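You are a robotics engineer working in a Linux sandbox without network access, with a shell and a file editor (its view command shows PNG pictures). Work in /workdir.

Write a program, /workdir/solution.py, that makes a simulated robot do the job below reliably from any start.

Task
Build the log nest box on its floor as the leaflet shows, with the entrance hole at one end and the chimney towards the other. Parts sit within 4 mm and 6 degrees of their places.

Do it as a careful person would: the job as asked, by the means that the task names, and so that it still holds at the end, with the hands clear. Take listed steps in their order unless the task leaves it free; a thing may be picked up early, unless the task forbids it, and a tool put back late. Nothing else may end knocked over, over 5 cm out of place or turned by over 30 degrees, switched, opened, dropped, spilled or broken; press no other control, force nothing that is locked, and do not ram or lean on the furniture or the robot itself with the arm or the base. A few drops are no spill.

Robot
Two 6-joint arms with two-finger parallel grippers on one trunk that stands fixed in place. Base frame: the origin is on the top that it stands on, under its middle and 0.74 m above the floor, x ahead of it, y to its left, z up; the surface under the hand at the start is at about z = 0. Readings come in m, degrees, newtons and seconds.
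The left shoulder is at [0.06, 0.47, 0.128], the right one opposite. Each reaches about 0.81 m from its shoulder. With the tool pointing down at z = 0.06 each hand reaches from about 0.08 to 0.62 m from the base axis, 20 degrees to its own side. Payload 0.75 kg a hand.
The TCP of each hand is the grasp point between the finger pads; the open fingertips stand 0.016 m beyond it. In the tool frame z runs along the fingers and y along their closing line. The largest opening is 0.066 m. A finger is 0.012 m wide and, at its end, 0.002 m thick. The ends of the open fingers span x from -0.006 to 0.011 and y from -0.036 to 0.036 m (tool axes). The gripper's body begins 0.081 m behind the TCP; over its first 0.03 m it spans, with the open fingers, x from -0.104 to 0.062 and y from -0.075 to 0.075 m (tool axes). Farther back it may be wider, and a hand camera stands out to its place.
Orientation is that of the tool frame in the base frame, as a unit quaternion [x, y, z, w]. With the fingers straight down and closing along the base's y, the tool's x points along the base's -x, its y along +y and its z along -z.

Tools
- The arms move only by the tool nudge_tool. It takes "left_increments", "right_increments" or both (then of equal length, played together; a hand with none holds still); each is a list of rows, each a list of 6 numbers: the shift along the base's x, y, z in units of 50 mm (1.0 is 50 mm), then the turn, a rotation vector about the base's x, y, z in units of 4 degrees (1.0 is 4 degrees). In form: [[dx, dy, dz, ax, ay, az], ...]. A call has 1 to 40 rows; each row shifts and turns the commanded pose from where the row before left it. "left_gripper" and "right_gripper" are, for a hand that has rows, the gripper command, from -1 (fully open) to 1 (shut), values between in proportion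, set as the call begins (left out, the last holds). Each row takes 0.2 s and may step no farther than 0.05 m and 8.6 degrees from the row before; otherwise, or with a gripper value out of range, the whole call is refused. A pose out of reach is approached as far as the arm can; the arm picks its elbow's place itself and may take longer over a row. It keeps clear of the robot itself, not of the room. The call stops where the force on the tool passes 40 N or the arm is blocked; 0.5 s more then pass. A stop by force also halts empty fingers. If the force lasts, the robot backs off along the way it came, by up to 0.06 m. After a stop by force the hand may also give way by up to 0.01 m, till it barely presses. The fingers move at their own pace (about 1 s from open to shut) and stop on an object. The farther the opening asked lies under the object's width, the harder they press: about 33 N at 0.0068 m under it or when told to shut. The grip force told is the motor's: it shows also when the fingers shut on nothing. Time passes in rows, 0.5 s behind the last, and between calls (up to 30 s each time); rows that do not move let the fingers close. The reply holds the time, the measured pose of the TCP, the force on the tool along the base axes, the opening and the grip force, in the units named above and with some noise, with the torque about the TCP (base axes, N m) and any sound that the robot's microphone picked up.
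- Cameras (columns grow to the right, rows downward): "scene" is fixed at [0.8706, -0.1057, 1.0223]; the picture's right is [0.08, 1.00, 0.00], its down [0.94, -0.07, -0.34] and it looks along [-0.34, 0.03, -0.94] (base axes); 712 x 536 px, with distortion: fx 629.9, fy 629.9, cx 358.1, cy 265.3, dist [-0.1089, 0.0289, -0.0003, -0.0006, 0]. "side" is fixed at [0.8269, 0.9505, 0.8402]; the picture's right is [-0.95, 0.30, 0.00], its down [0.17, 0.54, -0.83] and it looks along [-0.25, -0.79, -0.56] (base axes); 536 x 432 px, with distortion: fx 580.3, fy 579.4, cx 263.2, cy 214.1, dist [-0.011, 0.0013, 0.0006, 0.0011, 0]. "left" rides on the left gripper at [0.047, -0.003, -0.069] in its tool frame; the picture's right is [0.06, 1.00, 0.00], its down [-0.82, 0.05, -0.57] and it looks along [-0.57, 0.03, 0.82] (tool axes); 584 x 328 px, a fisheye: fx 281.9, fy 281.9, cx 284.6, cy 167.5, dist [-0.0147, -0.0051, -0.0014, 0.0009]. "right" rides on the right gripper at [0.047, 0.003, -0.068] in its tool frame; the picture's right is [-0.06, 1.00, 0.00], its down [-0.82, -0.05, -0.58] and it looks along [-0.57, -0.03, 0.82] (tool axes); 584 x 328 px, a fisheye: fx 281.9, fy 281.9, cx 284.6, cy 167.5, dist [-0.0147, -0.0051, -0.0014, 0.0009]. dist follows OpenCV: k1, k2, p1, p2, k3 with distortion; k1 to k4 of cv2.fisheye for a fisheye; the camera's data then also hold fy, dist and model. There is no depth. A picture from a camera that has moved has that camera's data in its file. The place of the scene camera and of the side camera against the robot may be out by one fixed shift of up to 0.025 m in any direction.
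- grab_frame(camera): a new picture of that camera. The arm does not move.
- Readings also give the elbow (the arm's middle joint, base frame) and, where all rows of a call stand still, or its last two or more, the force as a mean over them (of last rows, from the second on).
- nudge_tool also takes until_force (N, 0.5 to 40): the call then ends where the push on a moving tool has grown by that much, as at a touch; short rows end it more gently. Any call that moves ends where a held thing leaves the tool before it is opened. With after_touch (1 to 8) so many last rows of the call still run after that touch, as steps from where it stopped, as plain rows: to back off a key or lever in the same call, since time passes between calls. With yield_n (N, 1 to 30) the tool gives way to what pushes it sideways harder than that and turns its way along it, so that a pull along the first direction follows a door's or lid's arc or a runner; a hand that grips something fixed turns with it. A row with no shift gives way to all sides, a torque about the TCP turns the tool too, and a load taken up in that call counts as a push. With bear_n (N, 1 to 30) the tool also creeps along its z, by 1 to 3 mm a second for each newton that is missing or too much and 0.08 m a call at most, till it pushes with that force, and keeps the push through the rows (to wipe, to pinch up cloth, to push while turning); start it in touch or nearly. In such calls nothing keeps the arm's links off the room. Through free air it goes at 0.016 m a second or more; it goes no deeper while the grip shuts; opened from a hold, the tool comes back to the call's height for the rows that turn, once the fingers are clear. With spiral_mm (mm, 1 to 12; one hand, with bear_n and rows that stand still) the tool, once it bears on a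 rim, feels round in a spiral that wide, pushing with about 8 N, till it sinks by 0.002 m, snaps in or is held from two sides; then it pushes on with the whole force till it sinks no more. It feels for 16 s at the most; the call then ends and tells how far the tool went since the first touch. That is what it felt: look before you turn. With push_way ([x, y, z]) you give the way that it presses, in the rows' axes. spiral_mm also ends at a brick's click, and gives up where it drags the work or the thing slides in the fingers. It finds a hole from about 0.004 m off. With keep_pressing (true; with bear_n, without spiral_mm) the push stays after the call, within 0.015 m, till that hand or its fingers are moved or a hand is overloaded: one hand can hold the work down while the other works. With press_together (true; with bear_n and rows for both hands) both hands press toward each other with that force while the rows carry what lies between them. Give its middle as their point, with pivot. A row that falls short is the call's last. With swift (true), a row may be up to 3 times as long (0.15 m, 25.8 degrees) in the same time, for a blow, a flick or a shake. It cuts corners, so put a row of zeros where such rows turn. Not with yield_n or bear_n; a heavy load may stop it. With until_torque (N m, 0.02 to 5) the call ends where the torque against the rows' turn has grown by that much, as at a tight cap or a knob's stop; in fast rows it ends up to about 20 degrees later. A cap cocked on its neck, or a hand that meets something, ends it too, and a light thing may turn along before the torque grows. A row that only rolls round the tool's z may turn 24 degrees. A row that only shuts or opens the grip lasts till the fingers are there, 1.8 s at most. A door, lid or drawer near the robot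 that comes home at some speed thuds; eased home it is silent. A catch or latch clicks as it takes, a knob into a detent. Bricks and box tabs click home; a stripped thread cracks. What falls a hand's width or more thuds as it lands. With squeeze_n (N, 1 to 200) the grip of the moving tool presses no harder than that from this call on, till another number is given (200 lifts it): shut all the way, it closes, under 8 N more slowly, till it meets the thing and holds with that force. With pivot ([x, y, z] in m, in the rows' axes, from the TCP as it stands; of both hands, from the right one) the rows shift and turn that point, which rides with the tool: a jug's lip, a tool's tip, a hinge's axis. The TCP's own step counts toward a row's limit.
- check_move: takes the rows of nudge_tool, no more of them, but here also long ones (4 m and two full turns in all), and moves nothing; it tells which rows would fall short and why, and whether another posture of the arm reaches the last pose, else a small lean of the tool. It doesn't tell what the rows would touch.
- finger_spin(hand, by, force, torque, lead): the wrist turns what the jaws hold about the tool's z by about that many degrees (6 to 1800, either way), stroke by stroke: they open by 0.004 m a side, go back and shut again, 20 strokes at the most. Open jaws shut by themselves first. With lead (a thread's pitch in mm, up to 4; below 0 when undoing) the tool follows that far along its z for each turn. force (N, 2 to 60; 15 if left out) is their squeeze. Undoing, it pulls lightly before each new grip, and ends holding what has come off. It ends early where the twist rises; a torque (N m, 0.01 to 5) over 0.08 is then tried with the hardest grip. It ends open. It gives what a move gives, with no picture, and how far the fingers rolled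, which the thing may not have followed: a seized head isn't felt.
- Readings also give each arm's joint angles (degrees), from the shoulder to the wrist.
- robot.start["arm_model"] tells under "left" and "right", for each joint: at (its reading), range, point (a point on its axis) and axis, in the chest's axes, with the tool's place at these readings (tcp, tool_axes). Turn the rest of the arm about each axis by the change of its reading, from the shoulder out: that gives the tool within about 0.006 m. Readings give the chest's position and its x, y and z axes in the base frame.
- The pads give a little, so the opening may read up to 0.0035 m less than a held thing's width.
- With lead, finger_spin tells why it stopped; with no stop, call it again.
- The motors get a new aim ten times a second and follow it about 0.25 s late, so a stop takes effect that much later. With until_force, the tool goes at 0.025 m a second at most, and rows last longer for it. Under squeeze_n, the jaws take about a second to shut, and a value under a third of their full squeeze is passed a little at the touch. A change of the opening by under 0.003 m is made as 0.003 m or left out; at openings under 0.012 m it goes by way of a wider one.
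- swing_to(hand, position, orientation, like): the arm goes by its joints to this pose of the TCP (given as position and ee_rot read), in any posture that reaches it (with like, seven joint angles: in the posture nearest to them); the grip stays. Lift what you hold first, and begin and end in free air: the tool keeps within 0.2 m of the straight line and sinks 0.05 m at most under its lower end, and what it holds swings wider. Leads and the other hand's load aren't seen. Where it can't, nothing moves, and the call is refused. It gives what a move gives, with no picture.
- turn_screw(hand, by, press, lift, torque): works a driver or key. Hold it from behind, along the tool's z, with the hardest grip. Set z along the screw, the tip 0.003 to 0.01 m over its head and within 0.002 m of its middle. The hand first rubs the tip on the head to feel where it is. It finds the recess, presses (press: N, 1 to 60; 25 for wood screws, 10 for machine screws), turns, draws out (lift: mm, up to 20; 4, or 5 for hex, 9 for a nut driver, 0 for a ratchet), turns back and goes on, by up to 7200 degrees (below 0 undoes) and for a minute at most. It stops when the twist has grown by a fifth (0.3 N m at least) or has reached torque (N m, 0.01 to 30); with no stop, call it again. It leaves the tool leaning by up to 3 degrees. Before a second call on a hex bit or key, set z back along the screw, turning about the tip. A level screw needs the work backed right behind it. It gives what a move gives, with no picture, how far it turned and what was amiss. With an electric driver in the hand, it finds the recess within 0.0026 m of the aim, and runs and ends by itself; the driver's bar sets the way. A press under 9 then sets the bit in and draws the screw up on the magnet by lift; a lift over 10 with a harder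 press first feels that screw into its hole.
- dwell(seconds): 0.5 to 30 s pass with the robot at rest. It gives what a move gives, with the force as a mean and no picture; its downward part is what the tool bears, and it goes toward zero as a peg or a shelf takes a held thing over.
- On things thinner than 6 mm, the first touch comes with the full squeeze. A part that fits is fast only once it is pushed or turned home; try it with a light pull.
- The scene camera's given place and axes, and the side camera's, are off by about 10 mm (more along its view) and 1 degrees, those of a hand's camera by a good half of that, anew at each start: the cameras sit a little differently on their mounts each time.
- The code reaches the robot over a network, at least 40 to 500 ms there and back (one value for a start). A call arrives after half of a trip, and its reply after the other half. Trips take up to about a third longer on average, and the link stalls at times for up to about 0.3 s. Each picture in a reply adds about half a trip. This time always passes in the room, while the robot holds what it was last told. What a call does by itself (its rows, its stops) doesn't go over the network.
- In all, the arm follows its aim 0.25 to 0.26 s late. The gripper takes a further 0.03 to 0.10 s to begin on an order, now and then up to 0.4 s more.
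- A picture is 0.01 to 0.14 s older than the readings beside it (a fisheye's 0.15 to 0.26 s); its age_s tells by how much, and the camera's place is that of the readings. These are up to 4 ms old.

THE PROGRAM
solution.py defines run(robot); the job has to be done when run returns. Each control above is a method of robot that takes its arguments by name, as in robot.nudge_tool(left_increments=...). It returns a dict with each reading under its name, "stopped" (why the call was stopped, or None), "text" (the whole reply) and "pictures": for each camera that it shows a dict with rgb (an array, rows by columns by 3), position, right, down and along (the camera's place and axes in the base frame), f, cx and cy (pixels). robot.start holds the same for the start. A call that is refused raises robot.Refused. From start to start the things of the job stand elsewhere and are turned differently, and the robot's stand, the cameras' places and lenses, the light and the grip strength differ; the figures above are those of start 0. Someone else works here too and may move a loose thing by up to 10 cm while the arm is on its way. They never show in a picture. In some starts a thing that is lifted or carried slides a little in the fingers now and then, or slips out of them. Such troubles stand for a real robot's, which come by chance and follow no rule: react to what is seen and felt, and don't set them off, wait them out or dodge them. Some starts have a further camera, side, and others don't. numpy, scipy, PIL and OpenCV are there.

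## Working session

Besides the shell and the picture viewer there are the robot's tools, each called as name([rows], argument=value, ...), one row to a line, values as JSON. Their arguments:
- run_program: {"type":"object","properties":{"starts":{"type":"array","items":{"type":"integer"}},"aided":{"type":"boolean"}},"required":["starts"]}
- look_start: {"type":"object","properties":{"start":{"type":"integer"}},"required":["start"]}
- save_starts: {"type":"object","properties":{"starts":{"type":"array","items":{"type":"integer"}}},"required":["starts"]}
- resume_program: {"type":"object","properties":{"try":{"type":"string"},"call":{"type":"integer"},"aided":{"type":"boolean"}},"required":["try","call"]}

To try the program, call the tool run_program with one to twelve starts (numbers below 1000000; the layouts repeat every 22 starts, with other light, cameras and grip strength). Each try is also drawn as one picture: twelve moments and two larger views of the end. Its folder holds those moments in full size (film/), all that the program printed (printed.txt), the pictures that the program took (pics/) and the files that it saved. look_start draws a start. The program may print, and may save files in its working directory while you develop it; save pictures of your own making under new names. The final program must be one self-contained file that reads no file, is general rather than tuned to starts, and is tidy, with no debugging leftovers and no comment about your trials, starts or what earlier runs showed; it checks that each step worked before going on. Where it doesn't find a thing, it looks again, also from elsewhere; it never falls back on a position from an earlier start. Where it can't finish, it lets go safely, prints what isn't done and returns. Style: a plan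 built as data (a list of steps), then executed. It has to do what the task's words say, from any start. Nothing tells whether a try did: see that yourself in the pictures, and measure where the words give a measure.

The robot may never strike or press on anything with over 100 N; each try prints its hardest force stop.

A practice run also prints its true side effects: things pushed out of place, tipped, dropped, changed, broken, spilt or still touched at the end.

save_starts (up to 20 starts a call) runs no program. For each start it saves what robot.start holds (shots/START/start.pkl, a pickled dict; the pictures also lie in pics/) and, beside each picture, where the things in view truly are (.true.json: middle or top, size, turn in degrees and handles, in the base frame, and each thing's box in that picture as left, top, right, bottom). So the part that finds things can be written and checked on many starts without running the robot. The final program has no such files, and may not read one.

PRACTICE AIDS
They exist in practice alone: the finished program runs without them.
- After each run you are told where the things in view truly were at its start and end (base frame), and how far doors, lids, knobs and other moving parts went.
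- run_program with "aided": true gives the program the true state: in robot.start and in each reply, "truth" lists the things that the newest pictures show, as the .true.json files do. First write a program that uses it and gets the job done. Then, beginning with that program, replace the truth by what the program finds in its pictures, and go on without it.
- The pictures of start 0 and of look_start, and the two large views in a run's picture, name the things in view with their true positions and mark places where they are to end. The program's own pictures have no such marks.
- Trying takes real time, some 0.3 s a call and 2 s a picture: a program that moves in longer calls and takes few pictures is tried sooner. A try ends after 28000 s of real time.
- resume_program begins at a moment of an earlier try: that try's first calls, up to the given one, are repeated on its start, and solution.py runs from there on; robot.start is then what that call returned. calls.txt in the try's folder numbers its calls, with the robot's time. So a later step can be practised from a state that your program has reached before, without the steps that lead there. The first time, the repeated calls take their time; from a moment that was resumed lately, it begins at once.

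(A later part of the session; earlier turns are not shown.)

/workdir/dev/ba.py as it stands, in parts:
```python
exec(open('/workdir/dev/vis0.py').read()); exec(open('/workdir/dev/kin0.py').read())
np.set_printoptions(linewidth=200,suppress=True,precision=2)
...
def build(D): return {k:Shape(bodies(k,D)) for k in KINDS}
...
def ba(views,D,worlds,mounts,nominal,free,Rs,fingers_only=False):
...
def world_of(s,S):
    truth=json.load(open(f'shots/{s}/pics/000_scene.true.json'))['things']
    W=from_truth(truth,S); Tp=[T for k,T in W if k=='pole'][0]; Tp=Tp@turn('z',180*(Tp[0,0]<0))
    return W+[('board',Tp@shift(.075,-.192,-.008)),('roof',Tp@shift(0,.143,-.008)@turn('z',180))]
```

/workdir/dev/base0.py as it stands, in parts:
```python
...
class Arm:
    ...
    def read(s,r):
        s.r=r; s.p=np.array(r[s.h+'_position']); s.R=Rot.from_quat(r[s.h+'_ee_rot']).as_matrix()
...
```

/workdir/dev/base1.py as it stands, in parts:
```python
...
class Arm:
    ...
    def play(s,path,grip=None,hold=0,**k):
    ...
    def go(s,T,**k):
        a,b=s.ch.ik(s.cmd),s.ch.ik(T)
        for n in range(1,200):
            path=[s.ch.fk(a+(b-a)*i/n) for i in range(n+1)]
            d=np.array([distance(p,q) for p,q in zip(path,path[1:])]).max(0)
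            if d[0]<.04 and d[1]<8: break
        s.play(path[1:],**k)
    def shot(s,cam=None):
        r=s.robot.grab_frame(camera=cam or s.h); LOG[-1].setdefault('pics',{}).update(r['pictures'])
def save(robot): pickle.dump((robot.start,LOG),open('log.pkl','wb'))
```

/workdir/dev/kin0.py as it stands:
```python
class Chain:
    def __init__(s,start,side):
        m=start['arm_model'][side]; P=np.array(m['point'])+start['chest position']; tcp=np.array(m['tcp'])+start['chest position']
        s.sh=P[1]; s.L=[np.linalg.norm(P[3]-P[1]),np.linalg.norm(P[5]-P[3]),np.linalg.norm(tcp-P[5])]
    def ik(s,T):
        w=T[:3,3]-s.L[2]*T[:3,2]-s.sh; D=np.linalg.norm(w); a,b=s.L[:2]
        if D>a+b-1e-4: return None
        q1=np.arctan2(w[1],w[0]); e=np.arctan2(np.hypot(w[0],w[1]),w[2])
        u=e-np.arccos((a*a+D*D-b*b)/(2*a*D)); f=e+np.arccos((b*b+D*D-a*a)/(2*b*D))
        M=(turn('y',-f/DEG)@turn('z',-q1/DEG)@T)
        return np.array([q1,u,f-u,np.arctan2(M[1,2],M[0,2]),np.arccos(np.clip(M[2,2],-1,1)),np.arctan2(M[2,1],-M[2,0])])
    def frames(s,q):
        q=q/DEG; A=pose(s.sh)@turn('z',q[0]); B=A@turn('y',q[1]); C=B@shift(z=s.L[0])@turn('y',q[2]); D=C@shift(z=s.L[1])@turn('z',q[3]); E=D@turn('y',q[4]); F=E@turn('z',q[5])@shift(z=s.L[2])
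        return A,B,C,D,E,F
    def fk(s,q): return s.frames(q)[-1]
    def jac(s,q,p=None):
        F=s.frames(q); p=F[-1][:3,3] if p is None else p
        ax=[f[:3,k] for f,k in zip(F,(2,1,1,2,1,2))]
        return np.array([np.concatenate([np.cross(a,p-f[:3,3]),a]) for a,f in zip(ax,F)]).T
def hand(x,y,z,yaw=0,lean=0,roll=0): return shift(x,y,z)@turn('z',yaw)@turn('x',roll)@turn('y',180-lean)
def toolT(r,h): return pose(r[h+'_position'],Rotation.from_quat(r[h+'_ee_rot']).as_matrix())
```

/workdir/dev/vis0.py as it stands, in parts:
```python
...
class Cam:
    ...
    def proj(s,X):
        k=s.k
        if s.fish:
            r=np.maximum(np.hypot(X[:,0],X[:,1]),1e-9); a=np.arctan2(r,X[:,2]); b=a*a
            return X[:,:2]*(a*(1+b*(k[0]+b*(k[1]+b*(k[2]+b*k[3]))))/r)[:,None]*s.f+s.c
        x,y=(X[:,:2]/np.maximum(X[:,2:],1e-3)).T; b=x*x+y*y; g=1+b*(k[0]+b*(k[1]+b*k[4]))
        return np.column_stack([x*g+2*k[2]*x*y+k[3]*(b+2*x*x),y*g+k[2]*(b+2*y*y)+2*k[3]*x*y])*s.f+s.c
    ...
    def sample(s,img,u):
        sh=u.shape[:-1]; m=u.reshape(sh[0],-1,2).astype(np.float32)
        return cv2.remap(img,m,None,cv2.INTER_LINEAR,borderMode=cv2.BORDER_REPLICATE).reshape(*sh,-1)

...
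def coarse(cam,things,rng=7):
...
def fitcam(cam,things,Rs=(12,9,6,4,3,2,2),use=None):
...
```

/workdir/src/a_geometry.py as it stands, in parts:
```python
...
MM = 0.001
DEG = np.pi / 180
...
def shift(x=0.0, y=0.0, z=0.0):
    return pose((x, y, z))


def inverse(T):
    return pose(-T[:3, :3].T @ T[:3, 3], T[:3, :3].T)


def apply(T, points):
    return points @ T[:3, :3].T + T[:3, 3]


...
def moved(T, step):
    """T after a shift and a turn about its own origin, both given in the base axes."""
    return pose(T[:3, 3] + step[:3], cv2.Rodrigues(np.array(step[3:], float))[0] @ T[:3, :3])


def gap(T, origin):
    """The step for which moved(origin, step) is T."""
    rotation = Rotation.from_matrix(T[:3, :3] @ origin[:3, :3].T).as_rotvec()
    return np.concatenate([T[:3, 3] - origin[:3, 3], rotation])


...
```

```bash
cd /workdir; cat > dev/t7.py <<'E'
exec(open('/workdir/dev/ba.py').read())
D0,mounts0,nominal=pickle.load(open('dev/fing.pkl','rb')); D.update({k:D0[k] for k in 'tn tf tz tt nx ny ox oy fx fy bx bz br by0 by1 kx'.split()})
S=build(D); out={}
for s in (2,7,10,13,21,22):
    st,LOG=pickle.load(open(f'runs/005_start{s}/log.pkl','rb')); W=world_of(s,S); th=[(S[k],T) for k,T in W]; use=np.arange(len(W)-2)
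    for h in('left','right'):
        ch=Chain(st,h); rows=[]
        for i,e in enumerate(LOG):
            if h in e.get('pics',{}):
                c=Cam(e['pics'][h]); w=e['r'][h+'_width']
                def TH():
                    T=c.T@inverse(nominal[h]); return th+[(S['fa'],T@shift(y=w/2)),(S['fb'],T@shift(y=-w/2))]
                sc=coarse(c,TH(),9)
                for R in (14,12,9,6,4,3,2,2): q=fitcam(c,TH(),Rs=(R,),use=use)
                g=gap(c.T,c.T0); rows.append(dict(i=i,T=c.T,T0=c.T0,r=e['r'],q=q,cmd=e['cmd'],prev=[x['r'] for x in LOG[:i] if x['h']==h][-1:]))
                if s in(2,): print(s,h,i,q[1],round(q[2],2),g[:3]*1e3,g[3:]/DEG,ch.ik(toolT(e['r'],h))/DEG)
        out[s,h]=(st,rows); print(s,h,len(rows),[r['q'][1] for r in rows])
pickle.dump({k:({a:v[0][a] for a in('arm_model','chest position')},v[1]) for k,v in out.items()},open('dev/cams5.pkl','wb'))
E
python dev/t7.py 2>&1 | sed 's/np.int64//g' | cut -c1-200
```

```text
2 left 70 415 0.39 [-7.77 -6.01 10.26] [-2.45 -1.05  1.53] [-39.88  33.57  53.35  -2.77  90.47 -15.59]
2 left 71 454 0.45 [-7.11 -3.05  8.59] [-2.85 -1.01  1.15] [-38.31  44.26  35.92  -0.58  93.75  -1.98]
2 left 72 458 0.46 [-7.93  1.64  8.36] [-3.33 -1.33  1.91] [-33.15  44.31  36.72 -11.31  91.21  28.06]
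2 left 73 411 0.44 [-11.5    4.2    9.68] [-3.44 -0.93  2.71] [-40.22  47.85  33.66 -19.71  71.25  36.93]
2 left 74 554 0.39 [-8.47  1.02  5.65] [-3.73 -1.36  0.76] [-41.13  41.69  41.04   5.68 102.32  48.3 ]
2 left 75 380 0.36 [-5.96  4.56  5.64] [-4.03 -0.6  -0.38] [-45.64  54.87  18.66  20.17 107.99  94.44]
2 left 76 453 0.44 [-8.07 -6.2   9.36] [-2.66 -0.65  1.16] [-45.01  40.58  44.97   4.39  85.36 -23.62]
2 left 77 385 0.38 [ 1.11 10.81 14.65] [-3.69 -0.08  1.37] [ -30.75   44.85   41.44  -13.71   68.57 -155.76]
2 left 78 369 0.36 [ 9.3   2.81 13.99] [-2.39  0.5   2.1 ] [-26.97  41.15  46.3  -32.42  93.63 -94.72]
2 left 79 372 0.33 [-6.56 -7.28  8.75] [-2.44 -0.71  0.84] [-43.62  40.75  42.6    5.77  98.01 -24.09]
2 left 10 [(415), (454), (458), (411), (554), (380), (453), (385), (369), (372)]
2 right 2 523 0.54 [-0.37  6.63 -1.46] [-1.91 -1.72 -2.13] [ 17.45  44.08  43.57  12.32 101.75  73.14]
2 right 3 680 0.47 [0.29 6.16 0.03] [-1.01 -2.36 -1.63] [ 33.86  26.87  72.04  -5.21  77.48 103.35]
2 right 4 425 0.47 [ 0.09  5.5  -0.45] [-1.57 -2.23 -1.68] [18.88 15.93 87.37 -1.73 74.11 90.52]
2 right 5 389 0.49 [0.41 4.72 0.37] [-1.57 -1.27 -1.89] [ 6.5  15.39 87.94  9.9  73.72 63.68]
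2 right 6 442 0.37 [0.42 2.48 0.91] [-1.72 -0.43 -1.85] [ 2.57  8.32 99.66 20.85 58.56 99.32]
2 right 7 598 0.39 [-0.99 -0.05  4.49] [-0.43 -0.76 -1.34] [  19.77   34.26   63.72   -9.57   65.6  -155.09]
2 right 8 718 0.45 [-1.48  0.16  4.53] [-0.68 -1.01 -1.63] [  19.83   48.01   39.99  -11.7    81.03 -154.24]
2 right 9 708 0.35 [-6.46  2.19  3.8 ] [-0.64 -1.44 -1.71] [ 18.76  31.8   58.36  -6.88  91.74 -80.52]
2 right 10 497 0.41 [ 1.7   4.61 -1.01] [-1.66 -0.33 -2.02] [25.04 44.64 52.68 31.36 83.76 88.19]
2 right 11 693 0.4 [-0.31  5.51 -2.1 ] [-1.93 -0.92 -2.14] [18.89 38.73 58.33 29.68 90.33 70.44]
2 right 12 519 0.39 [-7.83  3.35  3.4 ] [ 0.22 -2.32 -0.95] [ 40.35  40.65  57.01 -30.76  79.47 -88.55]
2 right 13 721 0.39 [-6.54  0.06  1.13] [-0.93  0.24 -1.82] [  2.35  33.02  64.2   26.47  84.36 -94.83]
2 right 14 622 0.5 [-1.58  5.1  -1.8 ] [-2.05 -1.12 -2.12] [ 5.05 30.67 66.32 23.66 93.2  60.59]
2 right 15 701 0.48 [-3.41 -0.63  2.56] [ 0.07 -1.04 -1.5 ] [  35.02   20.     85.1    -4.35   51.66 -158.13]
2 right 16 681 0.45 [-7.28  2.2   3.79] [-0.78 -1.53 -1.78] [ 12.12  36.38  52.28  -7.09  92.7  -81.78]
2 right 17 600 0.49 [-8.3   4.02  2.66] [-0.55 -2.39 -1.8 ] [ 28.65  52.73  29.95 -13.78 109.71 -61.98]
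2 right 18 655 0.69 [-3.94  8.22  0.88] [ 0.51 -2.14 -1.38] [ 50.57  45.81  50.33 -11.64  75.74  52.41]
2 right 20 666 0.64 [-4.05  7.62  0.79] [ 0.55 -2.22 -1.34] [ 50.87  45.77  49.9  -11.91  77.34  52.44]
2 right 25 658 0.64 [-4.1   7.55  1.2 ] [ 0.69 -2.22 -1.32] [ 50.81  46.07  48.74 -12.16  77.19  52.1 ]
2 right 30 673 0.61 [-3.93  7.67  1.02] [ 0.64 -2.2  -1.31] [ 50.67  45.9   49.45 -12.31  77.4   53.06]
2 right 35 649 0.65 [-3.95  7.26  1.15] [ 0.67 -2.1  -1.33] [ 50.73  43.29  53.63 -10.34  74.22  53.01]
2 right 40 658 0.62 [-4.38  7.49  1.08] [ 0.7  -2.14 -1.31] [ 51.11  42.72  53.68 -11.64  74.13  52.45]
2 right 45 602 0.65 [-4.23  7.51  1.3 ] [ 0.71 -2.14 -1.15] [ 50.99  43.5   54.74 -13.14  71.96  56.08]
2 right 50 662 0.61 [-3.93  7.14  1.47] [ 0.81 -2.08 -1.26] [ 50.44  45.38  50.17 -12.73  75.08  53.76]
2 right 55 666 0.61 [-3.74  8.27  0.92] [ 0.52 -2.18 -1.45] [ 50.62  47.12  46.92 -11.86  77.82  52.77]
2 right 60 658 0.69 [-3.73  7.43  1.76] [ 0.66 -2.04 -1.31] [ 50.08  46.55  49.43 -13.04  74.42  53.23]
2 right 65 669 0.67 [-3.94  8.65  1.47] [ 0.47 -2.01 -1.37] [ 50.09  44.06  53.77 -12.91  71.73  53.26]
2 right 27 [(523), (680), (425), (389), (442), (598), (718), (708), (497), (693), (519), (721), (622), (701), (681), (600), (655), (666), (658), (673), (649), (658), (602), (662), (666), (658), (669)]
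7 left 10 [(335), (487), (492), (384), (428), (473), (289), (341), (256), (462)]
7 right 27 [(558), (739), (532), (566), (436), (473), (464), (318), (551), (666), (623), (496), (459), (807), (478), (645), (685), (659), (672), (685), (703), (699), (706), (666), (694), (657), (696)]
10 left 10 [(508), (420), (549), (647), (300), (476), (465), (281), (446), (374)]
10 right 27 [(420), (523), (529), (554), (630), (682), (478), (595), (617), (632), (600), (524), (323), (574), (455), (600), (650), (626), (613), (660), (594), (639), (635), (588), (630), (628), (625)
13 left 10 [(369), (252), (323), (314), (567), (236), (395), (514), (224), (197)]
13 right 27 [(569), (618), (425), (656), (628), (580), (664), (666), (503), (662), (538), (517), (398), (552), (565), (433), (599), (595), (632), (662), (661), (636), (671), (641), (605), (608), (627)
21 left 10 [(392), (327), (216), (439), (484), (312), (656), (562), (332), (236)]
21 right 27 [(710), (760), (448), (459), (432), (631), (700), (702), (536), (485), (628), (574), (564), (613), (760), (618), (634), (678), (662), (657), (640), (646), (617), (681), (677), (636), (646)
22 left 10 [(280), (293), (554), (435), (209), (469), (374), (254), (344), (390)]
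22 right 27 [(426), (534), (526), (447), (692), (583), (475), (693), (377), (582), (527), (460), (614), (633), (696), (496), (469), (455), (445), (471), (438), (473), (438), (391), (401), (422), (440)
```

```bash
cd /workdir; cat > dev/t8.py <<'E'
exec(open('/workdir/dev/kin0.py').read().replace('class Chain','exec(open("/workdir/src/a_geometry.py").read())\nclass Chain'))
import pickle,sys
from scipy.optimize import least_squares
np.set_printoptions(linewidth=220,suppress=True,precision=2)
C=pickle.load(open('dev/cams5.pkl','rb')); nominal=pickle.load(open('dev/fing.pkl','rb'))[2]
def grav(ch,q):
    F=ch.frames(q); pts=[(.8,(F[1][:3,3]+F[2][:3,3])/2),(.7,(F[2][:3,3]+F[4][:3,3])/2),(.9,(F[5]@shift(.01,0,-.11))[:3,3])]
    t=np.zeros(6)
    for (m,p),n in zip(pts,(2,4,6)): t[:n]+=-9.81*m*ch.jac(q,p)[2,:n]
    return t
def run(mode):
  allr=[]
  for (s,h),(st,rows) in C.items():
    if h=='left' and 'L' not in mode: continue
    ch=Chain(st,h); Q=[ch.ik(toolT(r['r'],h)) for r in rows]; G=[grav(ch,q) for q in Q]
    Sg=[np.sign(np.round((q-ch.ik(toolT(r['prev'][0],h)))/DEG/.15)) if r['prev'] else np.zeros(6) for q,r in zip(Q,rows)]
    sig=np.array([1.5*DEG]*6+[.003]*3+[.5*DEG]*3+[.5*DEG*('g' in mode)+1e-9]*6+[.2*DEG*('b' in mode)+1e-9]*6+[.003*('w' in mode)+1e-9]*3+[.5*DEG*('w' in mode)+1e-9]*3+[.01*('s' in mode)+1e-9]*6+[.002*('l' in mode)+1e-9]*2)
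    def f(z):
        x=z*sig; out=[]; L=list(ch.L); ch.L=[L[0]+x[36],L[1]+x[37],L[2]]
        for q,g,sg,r in zip(Q,G,Sg,rows):
            T=moved(np.eye(4),x[24:30])@ch.fk(q+x[:6]+x[12:18]*g+x[18:24]*sg+x[30:36]*q)@moved(nominal[h],x[6:12]); e=gap(r['T'],T); out.append(e/([.0004]*3+[.08*DEG]*3))
        ch.L=L
        return np.concatenate(out+[z])
    r=least_squares(f,np.zeros(len(sig)),loss='soft_l1',f_scale=2); e=r.fun[:-len(sig)].reshape(-1,6)*([.4]*3+[.08]*3); x=r.x*sig; allr.append(e)
    if 'v' in mode: print(s,h[0],'off',x[:6]/DEG,'mnt',x[6:9]*1e3,x[9:12]/DEG,'g',x[13:18]/DEG,'b',x[18:24]/DEG if 'b' in mode else '','w',(x[24:27]*1e3,x[27:30]/DEG) if 'w' in mode else '',x[30:36]*100 if 's' in mode else '','res',np.median(abs(e),0)*1.48)
  e=np.vstack(allr); print(mode,np.median(abs(e),0)*1.48,np.percentile(abs(e),95,axis=0))
for m in sys.argv[1:]: run(m)
E
python dev/t8.py - g gb gw gs gl gwbsl gvL
```

```text
- [0.9  0.97 0.94 0.19 0.28 0.12] [3.16 3.51 3.13 0.58 0.74 0.29]
g [1.03 0.96 0.67 0.19 0.24 0.13] [3.19 3.43 2.67 0.6  0.71 0.27]
gb [0.93 1.01 0.65 0.19 0.22 0.12] [3.02 3.42 2.26 0.58 0.75 0.28]
gw [0.76 0.41 0.5  0.14 0.17 0.1 ] [2.21 1.67 1.54 0.44 0.49 0.18]
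gs [0.84 0.7  0.65 0.19 0.2  0.15] [2.5  2.44 2.83 0.66 0.67 0.37]
gl [0.88 0.97 0.54 0.19 0.21 0.09] [2.83 2.96 2.75 0.59 0.58 0.23]
gwbsl [0.77 0.43 0.43 0.12 0.17 0.09] [2.38 1.43 1.37 0.39 0.45 0.18]
2 l off [ 0.55 -3.05  3.75 -2.45 -3.41 -0.78] mnt [ 1.79 -7.21 -8.16] [-1.07 -0.29  0.02] g [ 0.15 -0.24  0.38 -0.25 -0.02] b  w   res [1.03 1.01 0.83 0.11 0.07 0.09]
2 r off [ 0.77 -1.21  1.04 -1.59 -1.26  2.51] mnt [ 0.22  3.54 -1.13] [-0.29 -0.4   0.15] g [ 0.08 -0.03  0.07  0.68 -0.01] b  w   res [0.48 0.5  0.47 0.13 0.19 0.08]
7 l off [-0.89 -2.11 -3.8   1.37 -2.52 -1.13] mnt [-2.7  -1.25  0.41] [-0.49  0.17 -0.09] g [ 0.12  1.34 -0.4  -2.01  0.02] b  w   res [1.2  1.69 2.32 0.35 0.36 0.12]
7 r off [ 0.32  0.24  1.39 -1.31  0.69  0.93] mnt [ 3.34  2.38 -1.08] [0.37 0.11 0.05] g [-0.   -0.51  0.38  1.25 -0.17] b  w   res [0.88 0.65 0.67 0.19 0.12 0.13]
10 l off [ 0.86 -0.59 -0.46 -2.05  0.82  1.51] mnt [ 1.58  0.1  -4.05] [-0.44  0.42  0.15] g [ 0.13  0.01 -0.64 -0.23 -0.18] b  w   res [1.36 0.43 1.2  0.09 0.26 0.12]
10 r off [ 1.09 -2.21  3.14 -2.07 -2.    1.71] mnt [-0.28  8.27 -2.07] [-0.92 -0.13  0.05] g [ 0.12 -0.42  0.09  1.13 -0.09] b  w   res [0.93 1.38 0.4  0.2  0.18 0.12]
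13 l off [-0.04  1.34 -2.54  0.6   1.48 -2.85] mnt [-4.28 -0.47 -7.16] [-0.02  0.11 -0.22] g [-0.05  0.36  0.32 -0.79 -0.03] b  w   res [1.3  1.32 1.21 0.19 0.19 0.23]
13 r off [ 1.8  -2.87  3.26 -2.98 -2.72  4.49] mnt [-7.08 -2.85 11.71] [-0.29  0.1   0.35] g [ 0.19 -0.39  0.3   0.74 -0.25] b  w   res [1.05 0.77 0.4  0.22 0.21 0.1 ]
21 l off [-0.31  0.18  0.    1.14  0.34 -0.52] mnt [  1.51  -2.76 -14.01] [ 0.58  0.26 -0.  ] g [ 0.08 -0.06 -0.57 -0.42  0.01] b  w   res [2.45 1.99 0.67 0.41 0.46 0.22]
21 r off [-0.33  2.15 -1.32  0.03  2.27 -0.42] mnt [-1.72 -1.35 -6.74] [-0.77  0.62 -0.02] g [-0.16 -0.08  0.11  0.54 -0.17] b  w   res [1.14 1.04 0.8  0.11 0.26 0.13]
22 l off [ 1.37  1.88 -5.7  -2.86  1.27  3.7 ] mnt [-3.01 10.61 -3.63] [-1.04  0.09  0.14] g [-0.18  1.31  0.37 -0.75 -0.02] b  w   res [1.   1.15 0.98 0.17 0.16 0.14]
22 r off [-1.63  2.34 -1.18  3.08  3.43  4.29] mnt [  0.51  -0.74 -16.18] [-1.06 -0.6   0.3 ] g [-0.12 -0.26  0.12  0.52 -0.03] b  w   res [1.57 1.02 2.06 0.33 0.44 0.16]
gvL [1.1  1.   0.74 0.19 0.23 0.13] [3.69 3.43 2.77 0.6  0.71 0.3 ]
```

```bash
cd /workdir; sed -i "s/\[.003\*('w' in mode)+1e-9\]\*3/[.02*('w' in mode)+1e-9]*3/; s/\[.5\*DEG\*('w' in mode)+1e-9\]/[.5*DEG*('W' in mode)+1e-9]/" dev/t8.py; python dev/t8.py w gw gwW gwb gwl gws gwvL
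```

```text
w [0.71 0.5  0.74 0.14 0.23 0.09] [2.38 1.38 2.14 0.52 0.53 0.2 ]
gw [0.68 0.42 0.53 0.14 0.19 0.1 ] [2.36 1.64 1.79 0.46 0.47 0.21]
gwW [0.76 0.42 0.51 0.14 0.17 0.1 ] [2.21 1.7  1.55 0.44 0.49 0.18]
gwb [0.68 0.42 0.59 0.14 0.18 0.09] [2.37 1.6  1.82 0.45 0.52 0.2 ]
gwl [0.7  0.43 0.56 0.14 0.19 0.09] [2.37 1.54 1.64 0.45 0.48 0.2 ]
gws [0.75 0.47 0.52 0.14 0.18 0.09] [2.35 1.48 1.79 0.45 0.48 0.21]
2 l off [ 1.04  0.95 -0.14 -2.47 -2.83 -0.39] mnt [ 2.11 -5.74 -8.26] [-1.05 -0.29  0.05] g [-0.01 -0.1   0.02 -0.26 -0.04] b  w (array([-11.88,   2.57,   6.48]), array([0., 0., 0.]))  res [1.1  0.3  0.45 0.1  0.18 0.13]
2 r off [ 0.35 -0.75  0.51 -1.56 -1.15  2.1 ] mnt [ 0.58  3.1  -3.57] [-0.29 -0.4   0.13] g [ 0.04  0.03  0.09  0.42 -0.06] b  w (array([-2.18,  2.71, -2.67]), array([0., 0., 0.]))  res [0.53 0.38 0.48 0.1  0.18 0.09]
7 l off [ 0.45  1.51 -3.93  1.25 -2.25  0.1 ] mnt [-4.66  2.82 -6.57] [-0.32  0.22 -0.04] g [-0.09  0.74 -0.72 -1.46 -0.04] b  w (array([-18.12,  -5.96,  -1.66]), array([0., 0., 0.]))  res [0.79 0.84 2.08 0.25 0.17 0.12]
7 r off [ 0.29 -0.59  2.18 -1.32  0.29  0.95] mnt [ 3.68  2.22 -0.56] [0.35 0.09 0.06] g [ 0.03 -0.44  0.58  1.26 -0.02] b  w (array([2.17, 2.31, 1.03]), array([0., 0., 0.]))  res [0.66 0.37 0.45 0.15 0.12 0.08]
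10 l off [ 1.26 -1.75  0.81 -2.11  0.68  1.86] mnt [ 1.4  -0.14 -4.53] [-0.44  0.47  0.18] g [ 0.13  0.04 -0.18 -0.4  -0.12] b  w (array([ 2.  , -5.33, -3.71]), array([0., 0., 0.]))  res [0.46 0.25 0.8  0.11 0.25 0.13]
10 r off [ 0.42  0.15  1.   -2.03 -1.72  1.05] mnt [-0.43  6.67 -4.32] [-0.91 -0.11  0.01] g [-0.02 -0.28 -0.    1.08  0.03] b  w (array([-7.48,  2.53, -0.  ]), array([0., 0., 0.]))  res [0.59 0.48 0.52 0.11 0.16 0.06]
13 l off [-0.26 -0.91 -0.43  0.67  0.78 -3.01] mnt [-4.01 -0.8  -4.69] [ 0.03  0.09 -0.22] g [ 0.07  0.39  0.41 -0.78  0.01] b  w (array([ 7.01, -2.15,  2.65]), array([0., 0., 0.]))  res [0.99 0.33 0.78 0.18 0.12 0.08]
13 r off [ 0.98 -0.94  0.79 -2.94 -2.43  3.59] mnt [-6.88 -3.55  8.49] [-0.3   0.15  0.34] g [ 0.07 -0.14  0.43  0.87 -0.28] b  w (array([-7.69,  2.32, -2.44]), array([0., 0., 0.]))  res [0.79 0.47 0.54 0.17 0.23 0.11]
21 l off [ 0.73 -0.89  1.58  1.02  0.49  0.38] mnt [  0.8   -2.42 -11.15] [0.37 0.22 0.09] g [ 0.12 -0.27 -0.47 -0.12  0.02] b  w (array([-2.59, -9.19,  0.06]), array([0., 0., 0.]))  res [0.46 0.8  0.53 0.18 0.33 0.15]
21 r off [ 0.04 -0.38  2.43  0.05  1.85 -0.03] mnt [-0.23  0.35 -6.15] [-0.78  0.54 -0.01] g [-0.04 -0.52  0.37  0.9  -0.16] b  w (array([ 8.68,  0.49, -2.01]), array([0., 0., 0.]))  res [0.6  0.34 0.68 0.13 0.19 0.08]
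22 l off [ 1.36 -0.5  -3.34 -2.86  0.94  3.71] mnt [-3.16 10.67 -4.42] [-1.04  0.1   0.14] g [-0.14  1.33  0.61 -0.73  0.03] b  w (array([ 6.36, -4.35, -6.39]), array([0., 0., 0.]))  res [0.74 1.01 0.68 0.14 0.12 0.08]
22 r off [-0.47 -2.36  2.28  3.05  3.28  5.45] mnt [ -2.12  -0.2  -11.99] [-1.04 -0.55  0.31] g [ 0.12 -0.44  0.27  0.06 -0.06] b  w (array([15.68, -4.57, -5.91]), array([0., 0., 0.]))  res [1.39 0.75 1.69 0.29 0.31 0.14]
gwvL [0.68 0.44 0.55 0.14 0.19 0.1 ] [2.49 1.71 2.07 0.47 0.53 0.21]
```

```bash
cd /workdir
cat src/a_geometry.py dev/kin0.py dev/base1.py > solution.py; cat >> solution.py <<'E'
def run(robot):
    np.set_printoptions(linewidth=200,suppress=True,precision=2)
    R=Arm(robot,'right'); L=Arm(robot,'left')
    print({h:robot.start['arm_model'][h]['range'] for h in ('right',)})
    L.go(hand(.40,.22,.30,0,0)); L.go(hand(.42,.17,.30,-90,70))
    for yaw in (0,90,180):
        R.go(hand(.40,-.10,.25,yaw,0),hold=2,grip=-1 if yaw==90 else 0); L.play([],hold=1); L.shot(); LOG[-1]['other']=R.r
    R.go(hand(.40,-.10,.25,90,0))
    # self collision test
    L.go(hand(.42,.12,.30,-90,40)); L.go(hand(.42,.12,.30,90,-40)); R.go(hand(.42,-.12,.30,90,40)); R.go(hand(.42,-.12,.30,-90,-40))
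    L.go(hand(.42,.02,.30,90,-45)); R.go(hand(.42,-.12,.30,-90,-45))
    print(robot.check_move(right_increments=[[0,.1,0,0,0,0]]*28)['text'][:700])
    R.go(hand(.42,-.05,.30,-90,-45)); R.shot('side'); R.shot('right'); R.shot('scene')
    R.go(hand(.42,-.2,.30,0,0)); R.go(hand(.36,-.62,.28,0,0)); R.shot(); R.go(hand(.40,-.55,.28,-90,20)); R.shot()
    save(robot)
E
```

```text
(no output)
```

run_program(starts=[0])

```text
start 0: the program ran to its end; ended at 49 s after 28 calls; force stops 0; side effects: none; picture: runs/007_start0/film.png
truly, at the start (base frame, m): nest box floor middle [0.44, -0.07, 0.027], turned 90.0 degrees; notched log middle [0.572, -0.215, 0.024], turned 180.0 degrees; notched log middle [0.572, -0.268, 0.024], turned 180.0 degrees; notched log middle [0.572, -0.321, 0.024], turned 180.0 degrees; notched log middle [0.572, -0.374, 0.024], turned 180.0 degrees; notched log middle [0.527, -0.429, 0.024], turned -177.0 degrees; notched log middle [0.572, -0.48, 0.024], turned 180.0 degrees; notched log middle [0.455, -0.295, 0.024], turned 90.0 degrees; notched log middle [0.403, -0.295, 0.024], turned 90.0 degrees; notched log middle [0.64, -0.07, 0.024], turned 90.0 degrees; notched log middle [0.585, -0.07, 0.024], turned 90.0 degrees; notched log middle [0.64, 0.13, 0.024], turned 90.0 degrees; notched log middle [0.43, 0.067, 0.024], turned 180.0 degrees; entrance gable middle [0.585, 0.13, 0.05], turned 90.0 degrees; plain gable middle [0.343, -0.354, 0.05], turned 84.0 degrees; ridge pole middle [0.43, 0.122, 0.02], turned 90.0 degrees
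truly, at the end (base frame, m): nest box floor middle [0.44, -0.07, 0.027], turned 90.0 degrees; notched log middle [0.572, -0.215, 0.024], turned 180.0 degrees; notched log middle [0.572, -0.268, 0.024], turned 180.0 degrees; notched log middle [0.572, -0.321, 0.024], turned 180.0 degrees; notched log middle [0.572, -0.374, 0.024], turned 180.0 degrees; notched log middle [0.527, -0.429, 0.024], turned -177.0 degrees; notched log middle [0.572, -0.48, 0.024], turned 180.0 degrees; notched log middle [0.455, -0.295, 0.024], turned 90.0 degrees; notched log middle [0.403, -0.295, 0.024], turned 90.0 degrees; notched log middle [0.64, -0.07, 0.024], turned 90.0 degrees; notched log middle [0.585, -0.07, 0.024], turned 90.0 degrees; notched log middle [0.64, 0.13, 0.024], turned 90.0 degrees; notched log middle [0.43, 0.067, 0.024], turned 180.0 degrees; entrance gable middle [0.585, 0.13, 0.05], turned 90.0 degrees; plain gable middle [0.343, -0.354, 0.05], turned 84.0 degrees; ridge pole middle [0.43, 0.122, 0.02], turned 90.0 degrees
{'right': [[-175.0, 175.0], [-104.0, 70.0], [0.0, 0.0], [2.0, 178.0], [-175.0, 175.0], [-105.0, 126.0], [-175.0, 175.0]]}
every row is in reach
```

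```bash
cd /workdir; cat > dev/sh2.py <<'E'
import pickle,cv2,numpy as np,sys
st,L=pickle.load(open(sys.argv[1]+'/log.pkl','rb'))
P=[p for e in L for p in e.get('pics',{}).values()]
s=float(sys.argv[2]); nc=int(sys.argv[3]); ims=[]
for t in sys.argv[4:]:
    p=P[int(t)]; im=p['rgb'][...,::-1]
    if p['model']=='fisheye': im=im[::-1,::-1]
    im=(255*(im/255.)**.7).astype(np.uint8)
    im=cv2.resize(np.ascontiguousarray(im),(int(584*s),int(328*s)),interpolation=cv2.INTER_CUBIC); cv2.putText(im,t,(5,25),0,.8,(0,255,255),2); ims.append(im)
while len(ims)%nc: ims.append(ims[0]*0)
cv2.imwrite('/workdir/v/a.png',np.vstack([np.hstack(ims[i:i+nc]) for i in range(0,len(ims),nc)]))
E
python dev/sh2.py runs/007_start0 1.25 2 0 1 2 3 4 5 6 7
```

```text
(no output)
```

View /workdir/v/a.png

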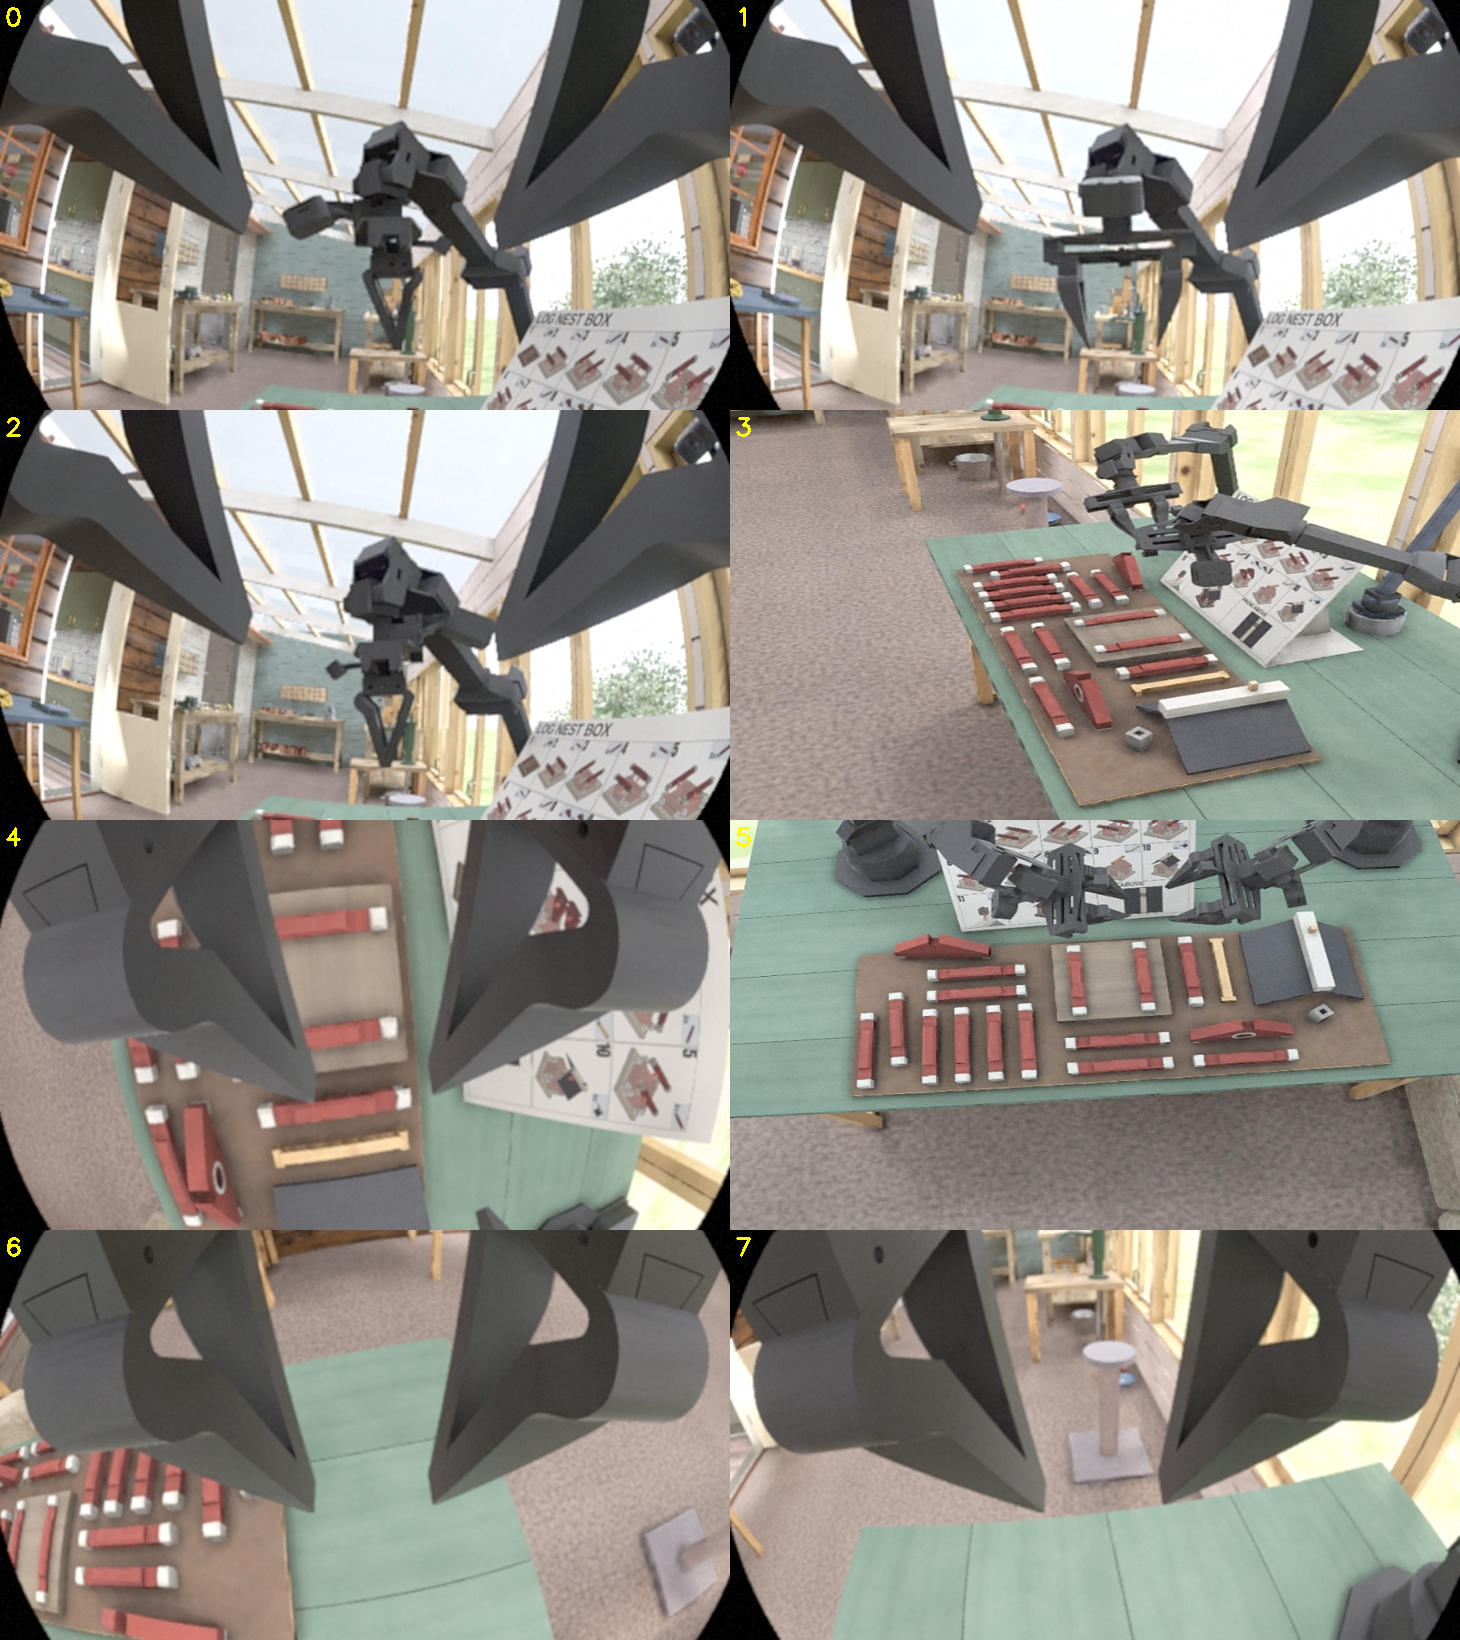

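```bash
cd /workdir; cat > dev/t9.py <<'E'
exec(open('/workdir/dev/ba.py').read())
st,L=pickle.load(open('runs/007_start0/log.pkl','rb'))
E=[e for e in L if 'other' in e]; ims=[]
for e,ax in zip(E[:2],(0,1)):
    c=Cam(e['pics']['left']); T=toolT(e['other'],'right')
    a,z=np.meshgrid(np.arange(-130,130,.4),np.arange(-260,50,.4)); P=np.zeros(a.shape+(3,)); P[...,ax]=a; P[...,2]=z
    u=c.proj(apply(inverse(c.T)@T,P.reshape(-1,3)*MM)).reshape(a.shape+(2,))
    im=(255*(c.sample(c.img,u)/255)**.55).astype(np.uint8)[...,::-1].copy()
    for v in range(-120,130,20): x=int((v+130)/.4); cv2.line(im,(x,0),(x,im.shape[0]),(0,200,255),1); cv2.putText(im,str(v),(x+1,12),0,.4,(0,0,255))
    for v in range(-240,50,20): y=int((v+260)/.4); cv2.line(im,(0,y),(im.shape[1],y),(0,200,255),1); cv2.putText(im,str(v),(0,y-2),0,.4,(0,0,255))
    ims.append(im)
cv2.imwrite('v/a.png',np.hstack(ims))
E
python dev/t9.py
```

```text
(no output)
```

View /workdir/v/a.png

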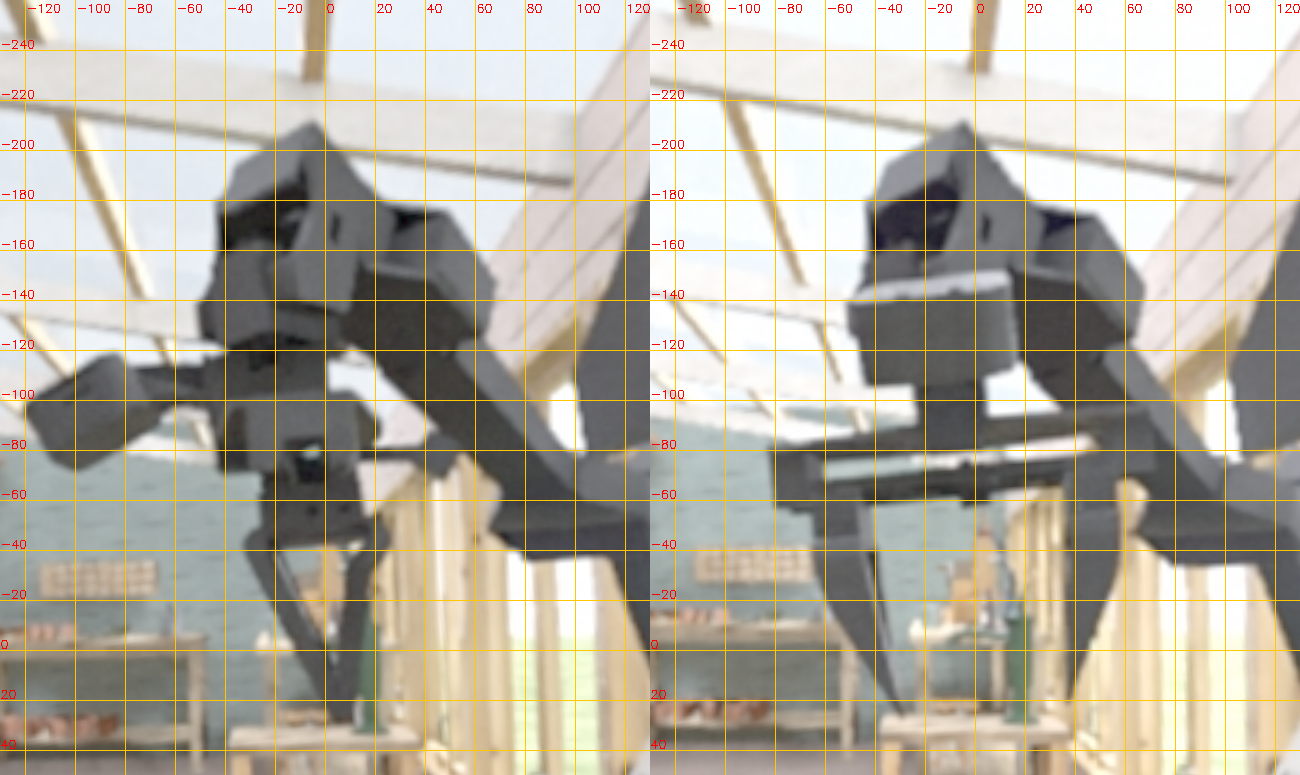

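```bash
cd /workdir
cat > dev/t10.py <<'E'
exec(open('/workdir/dev/t8.py').read().split('def run')[0])
for s in (2,7,10,13,21,22):
    st,LOG=pickle.load(open(f'runs/005_start{s}/log.pkl','rb')); h='right'; ch=Chain(st,h); L=[e for e in LOG if e['h']==h]
    Q=np.array([ch.ik(toolT(e['r'],h)) for e in L]); Cq=np.array([ch.ik(e['cmd']) for e in L]); G=np.array([grav(ch,q) for q in Q])
    d=np.diff(Q,axis=0)/DEG; E=(Q-Cq)[1:]/DEG; G=G[1:]; out=[]
    for j in range(6):
        for name,m in(('big',abs(d[:,j])>3),('sm',(abs(d[:,j])>.25)&(abs(d[:,j])<=3))):
            sg=np.sign(d[m,j]); A=np.column_stack([G[m,j]*(j not in(0,5)),np.ones(m.sum()),-sg]); x=np.linalg.solve(A.T@A+np.diag([.01,.01,0]),A.T@E[m,j])
            out.append('%s %5.2f %5.2f %4.2f r%.2f'%(name[0],*x,np.std(E[m,j]-A@x)))
    print(s,' |'.join(out[::2])); print(s,' |'.join(out[1::2]))
print(G[:5]); 
for j in (1,2): print(np.column_stack([d[:,j],G[:,j],E[:,j]])[:40].T)
E
python dev/t10.py
```

```text
2 b  0.00  0.01 0.10 r0.27 |b  0.12 -0.17 0.32 r0.60 |b -1.18  4.74 0.05 r1.18 |b  2.89 -0.07 -0.31 r0.44 |b  5.86  0.35 -0.79 r0.90 |b  0.00  0.18 0.29 r0.49
2 s  0.00  0.03 0.26 r0.13 |s  0.13 -1.12 0.65 r0.39 |s  1.79 -4.77 0.41 r0.74 |s  0.98  0.02 0.06 r0.19 |s -1.55 -0.92 0.24 r0.23 |s  0.00  0.19 0.33 r0.17
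7 b  0.00  0.07 0.06 r0.38 |b  0.56 -3.00 0.69 r0.64 |b  1.10 -4.57 -0.08 r1.56 |b  3.04 -0.26 0.19 r0.73 |b  4.16  0.64 0.11 r1.39 |b  0.00  0.14 0.11 r0.86
7 s  0.00  0.11 0.21 r0.17 |s -0.23  1.88 0.79 r0.19 |s  0.50 -0.22 0.44 r0.29 |s -1.55 -0.05 0.10 r0.16 |s -8.28 -0.42 0.07 r0.44 |s  0.00  0.17 0.34 r0.17
10 b  0.00  0.11 0.18 r0.31 |b  0.45 -2.16 0.72 r0.61 |b -0.59  1.20 0.54 r0.91 |b  1.10 -0.45 0.21 r0.56 |b  4.72  1.49 -0.35 r0.83 |b  0.00  0.25 0.28 r0.54
10 s  0.00  0.41 0.19 r0.07 |s  0.15  0.22 0.78 r0.28 |s -1.67  5.43 0.40 r0.33 |s  2.82 -1.21 0.13 r0.47 |s -2.55  1.82 0.13 r0.31 |s  0.00  0.42 0.21 r0.17
13 b  0.00 -0.03 0.14 r0.40 |b  0.52 -2.47 0.68 r0.63 |b -1.27  4.02 -0.17 r1.35 |b  2.72 -0.04 0.06 r0.82 |b  2.98  0.93 -0.41 r1.15 |b  0.00 -0.01 -0.28 r0.54
13 s  0.00  0.06 0.25 r0.24 |s -0.26  2.46 0.84 r0.29 |s  0.06  0.58 0.59 r0.56 |s  0.06 -0.17 0.18 r0.14 |s -3.68 -0.24 0.21 r0.54 |s  0.00  0.03 0.27 r0.20
21 b  0.00 -0.09 0.17 r0.34 |b  0.11  0.08 0.24 r0.74 |b -0.24  0.15 -0.44 r1.33 |b  3.38  0.22 -0.28 r0.51 |b  0.05  0.96 0.11 r1.49 |b  0.00  0.09 0.29 r0.57
21 s  0.00  0.02 0.31 r0.06 |s -0.69  6.08 0.92 r0.62 |s -0.73  3.30 0.65 r0.64 |s -6.18  0.43 0.22 r0.35 |s -5.65  0.08 -0.00 r0.57 |s  0.00  0.01 0.32 r0.20
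22 b  0.00  0.01 0.14 r0.42 |b  0.66 -3.93 1.24 r1.10 |b -1.27  4.46 0.44 r2.13 |b  3.25 -0.01 -0.08 r0.82 |b  0.97  0.56 0.88 r1.54 |b  0.00  0.08 0.04 r1.07
22 s  0.00  0.03 0.25 r0.20 |s -0.62  4.97 0.75 r0.24 |s  0.54 -0.54 0.52 r0.70 |s  0.71 -0.14 0.16 r0.16 |s -2.21 -0.59 -0.05 r0.78 |s  0.00  0.06 0.31 r0.19
[[ 0.    7.87  3.71 -0.09  0.04  0.  ]
 [ 0.    8.7   4.12  0.23  0.42 -0.  ]
 [ 0.    5.6   3.74  0.12  0.21 -0.01]
 [ 0.    7.21  3.58  0.42 -0.09 -0.  ]
 [ 0.    8.59  3.64 -0.05  0.02  0.01]]
[[ 33.57   5.92 -31.76  19.2   18.3    5.78 -24.45  -4.76  -7.16  -0.46   1.76   9.42 -10.79  32.21 -19.04  -5.71  11.73   0.41   0.02   1.42   0.73   0.13  -0.78  -0.02   0.02   0.04   0.04  -0.08  -0.02  -2.02  -0.04
   -0.07  -0.36   0.03  -1.11  -0.08  -0.02   0.02   0.03   0.34]
 [  7.87   8.7    5.6    7.21   8.59   8.98   7.37   6.8    6.14   6.3    6.37   7.16   6.15   8.4    7.12   7.05   7.91   7.95   7.95   8.05   8.1    8.11   8.04   8.04   8.04   8.04   8.04   8.02   8.02   7.88   7.88
    7.88   7.85   7.86   7.78   7.78   7.78   7.79   7.79   7.8 ]
 [  1.63   0.52   1.34  -0.83   0.77   3.87   2.43   1.67   2.12   1.97   0.55  -0.71   0.62  -1.24   2.03   1.02  -0.84  -0.51  -0.49  -0.92  -0.83   0.07   0.83   0.82   0.67   0.85   0.89   0.64   0.62   0.97   0.69
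    0.88   0.52   0.55   0.84  -0.02  -0.79  -0.81  -0.77  -0.9 ]]
[[-33.09  -3.97  49.27 -29.7  -34.66  -7.7   45.6   -3.48  11.3    8.97   2.26 -23.89  17.63 -49.49  36.13   8.21 -18.14  -0.72  -0.03  -2.44  -1.24   0.43   2.85   0.01  -0.03  -0.1   -0.09   0.09   0.01   3.44   0.17
    0.05   0.18  -0.08   1.91  -0.78  -0.78  -0.04  -0.05  -0.13]
 [  3.71   4.12   3.74   3.58   3.64   3.72   3.77   3.61   3.61   3.81   3.71   3.66   3.63   3.36   3.42   3.84   3.74   3.74   3.74   3.74   3.73   3.73   3.72   3.72   3.72   3.72   3.72   3.7    3.7    3.72   3.72
    3.72   3.72   3.72   3.73   3.74   3.74   3.74   3.74   3.73]
 [ -2.15  -0.48  -1.11   1.26  -0.93  -6.83  -2.15  -0.23  -1.85  -1.89  -2.02   1.75   0.09   2.82  -1.65   0.51   2.08   1.44   1.41   2.44   2.09   0.93   1.31   1.32   1.65   1.36   1.58   1.47   1.49   0.86   1.27
    1.47   1.73   1.65   1.09   1.76   2.06   2.01   1.96   2.06]]
```

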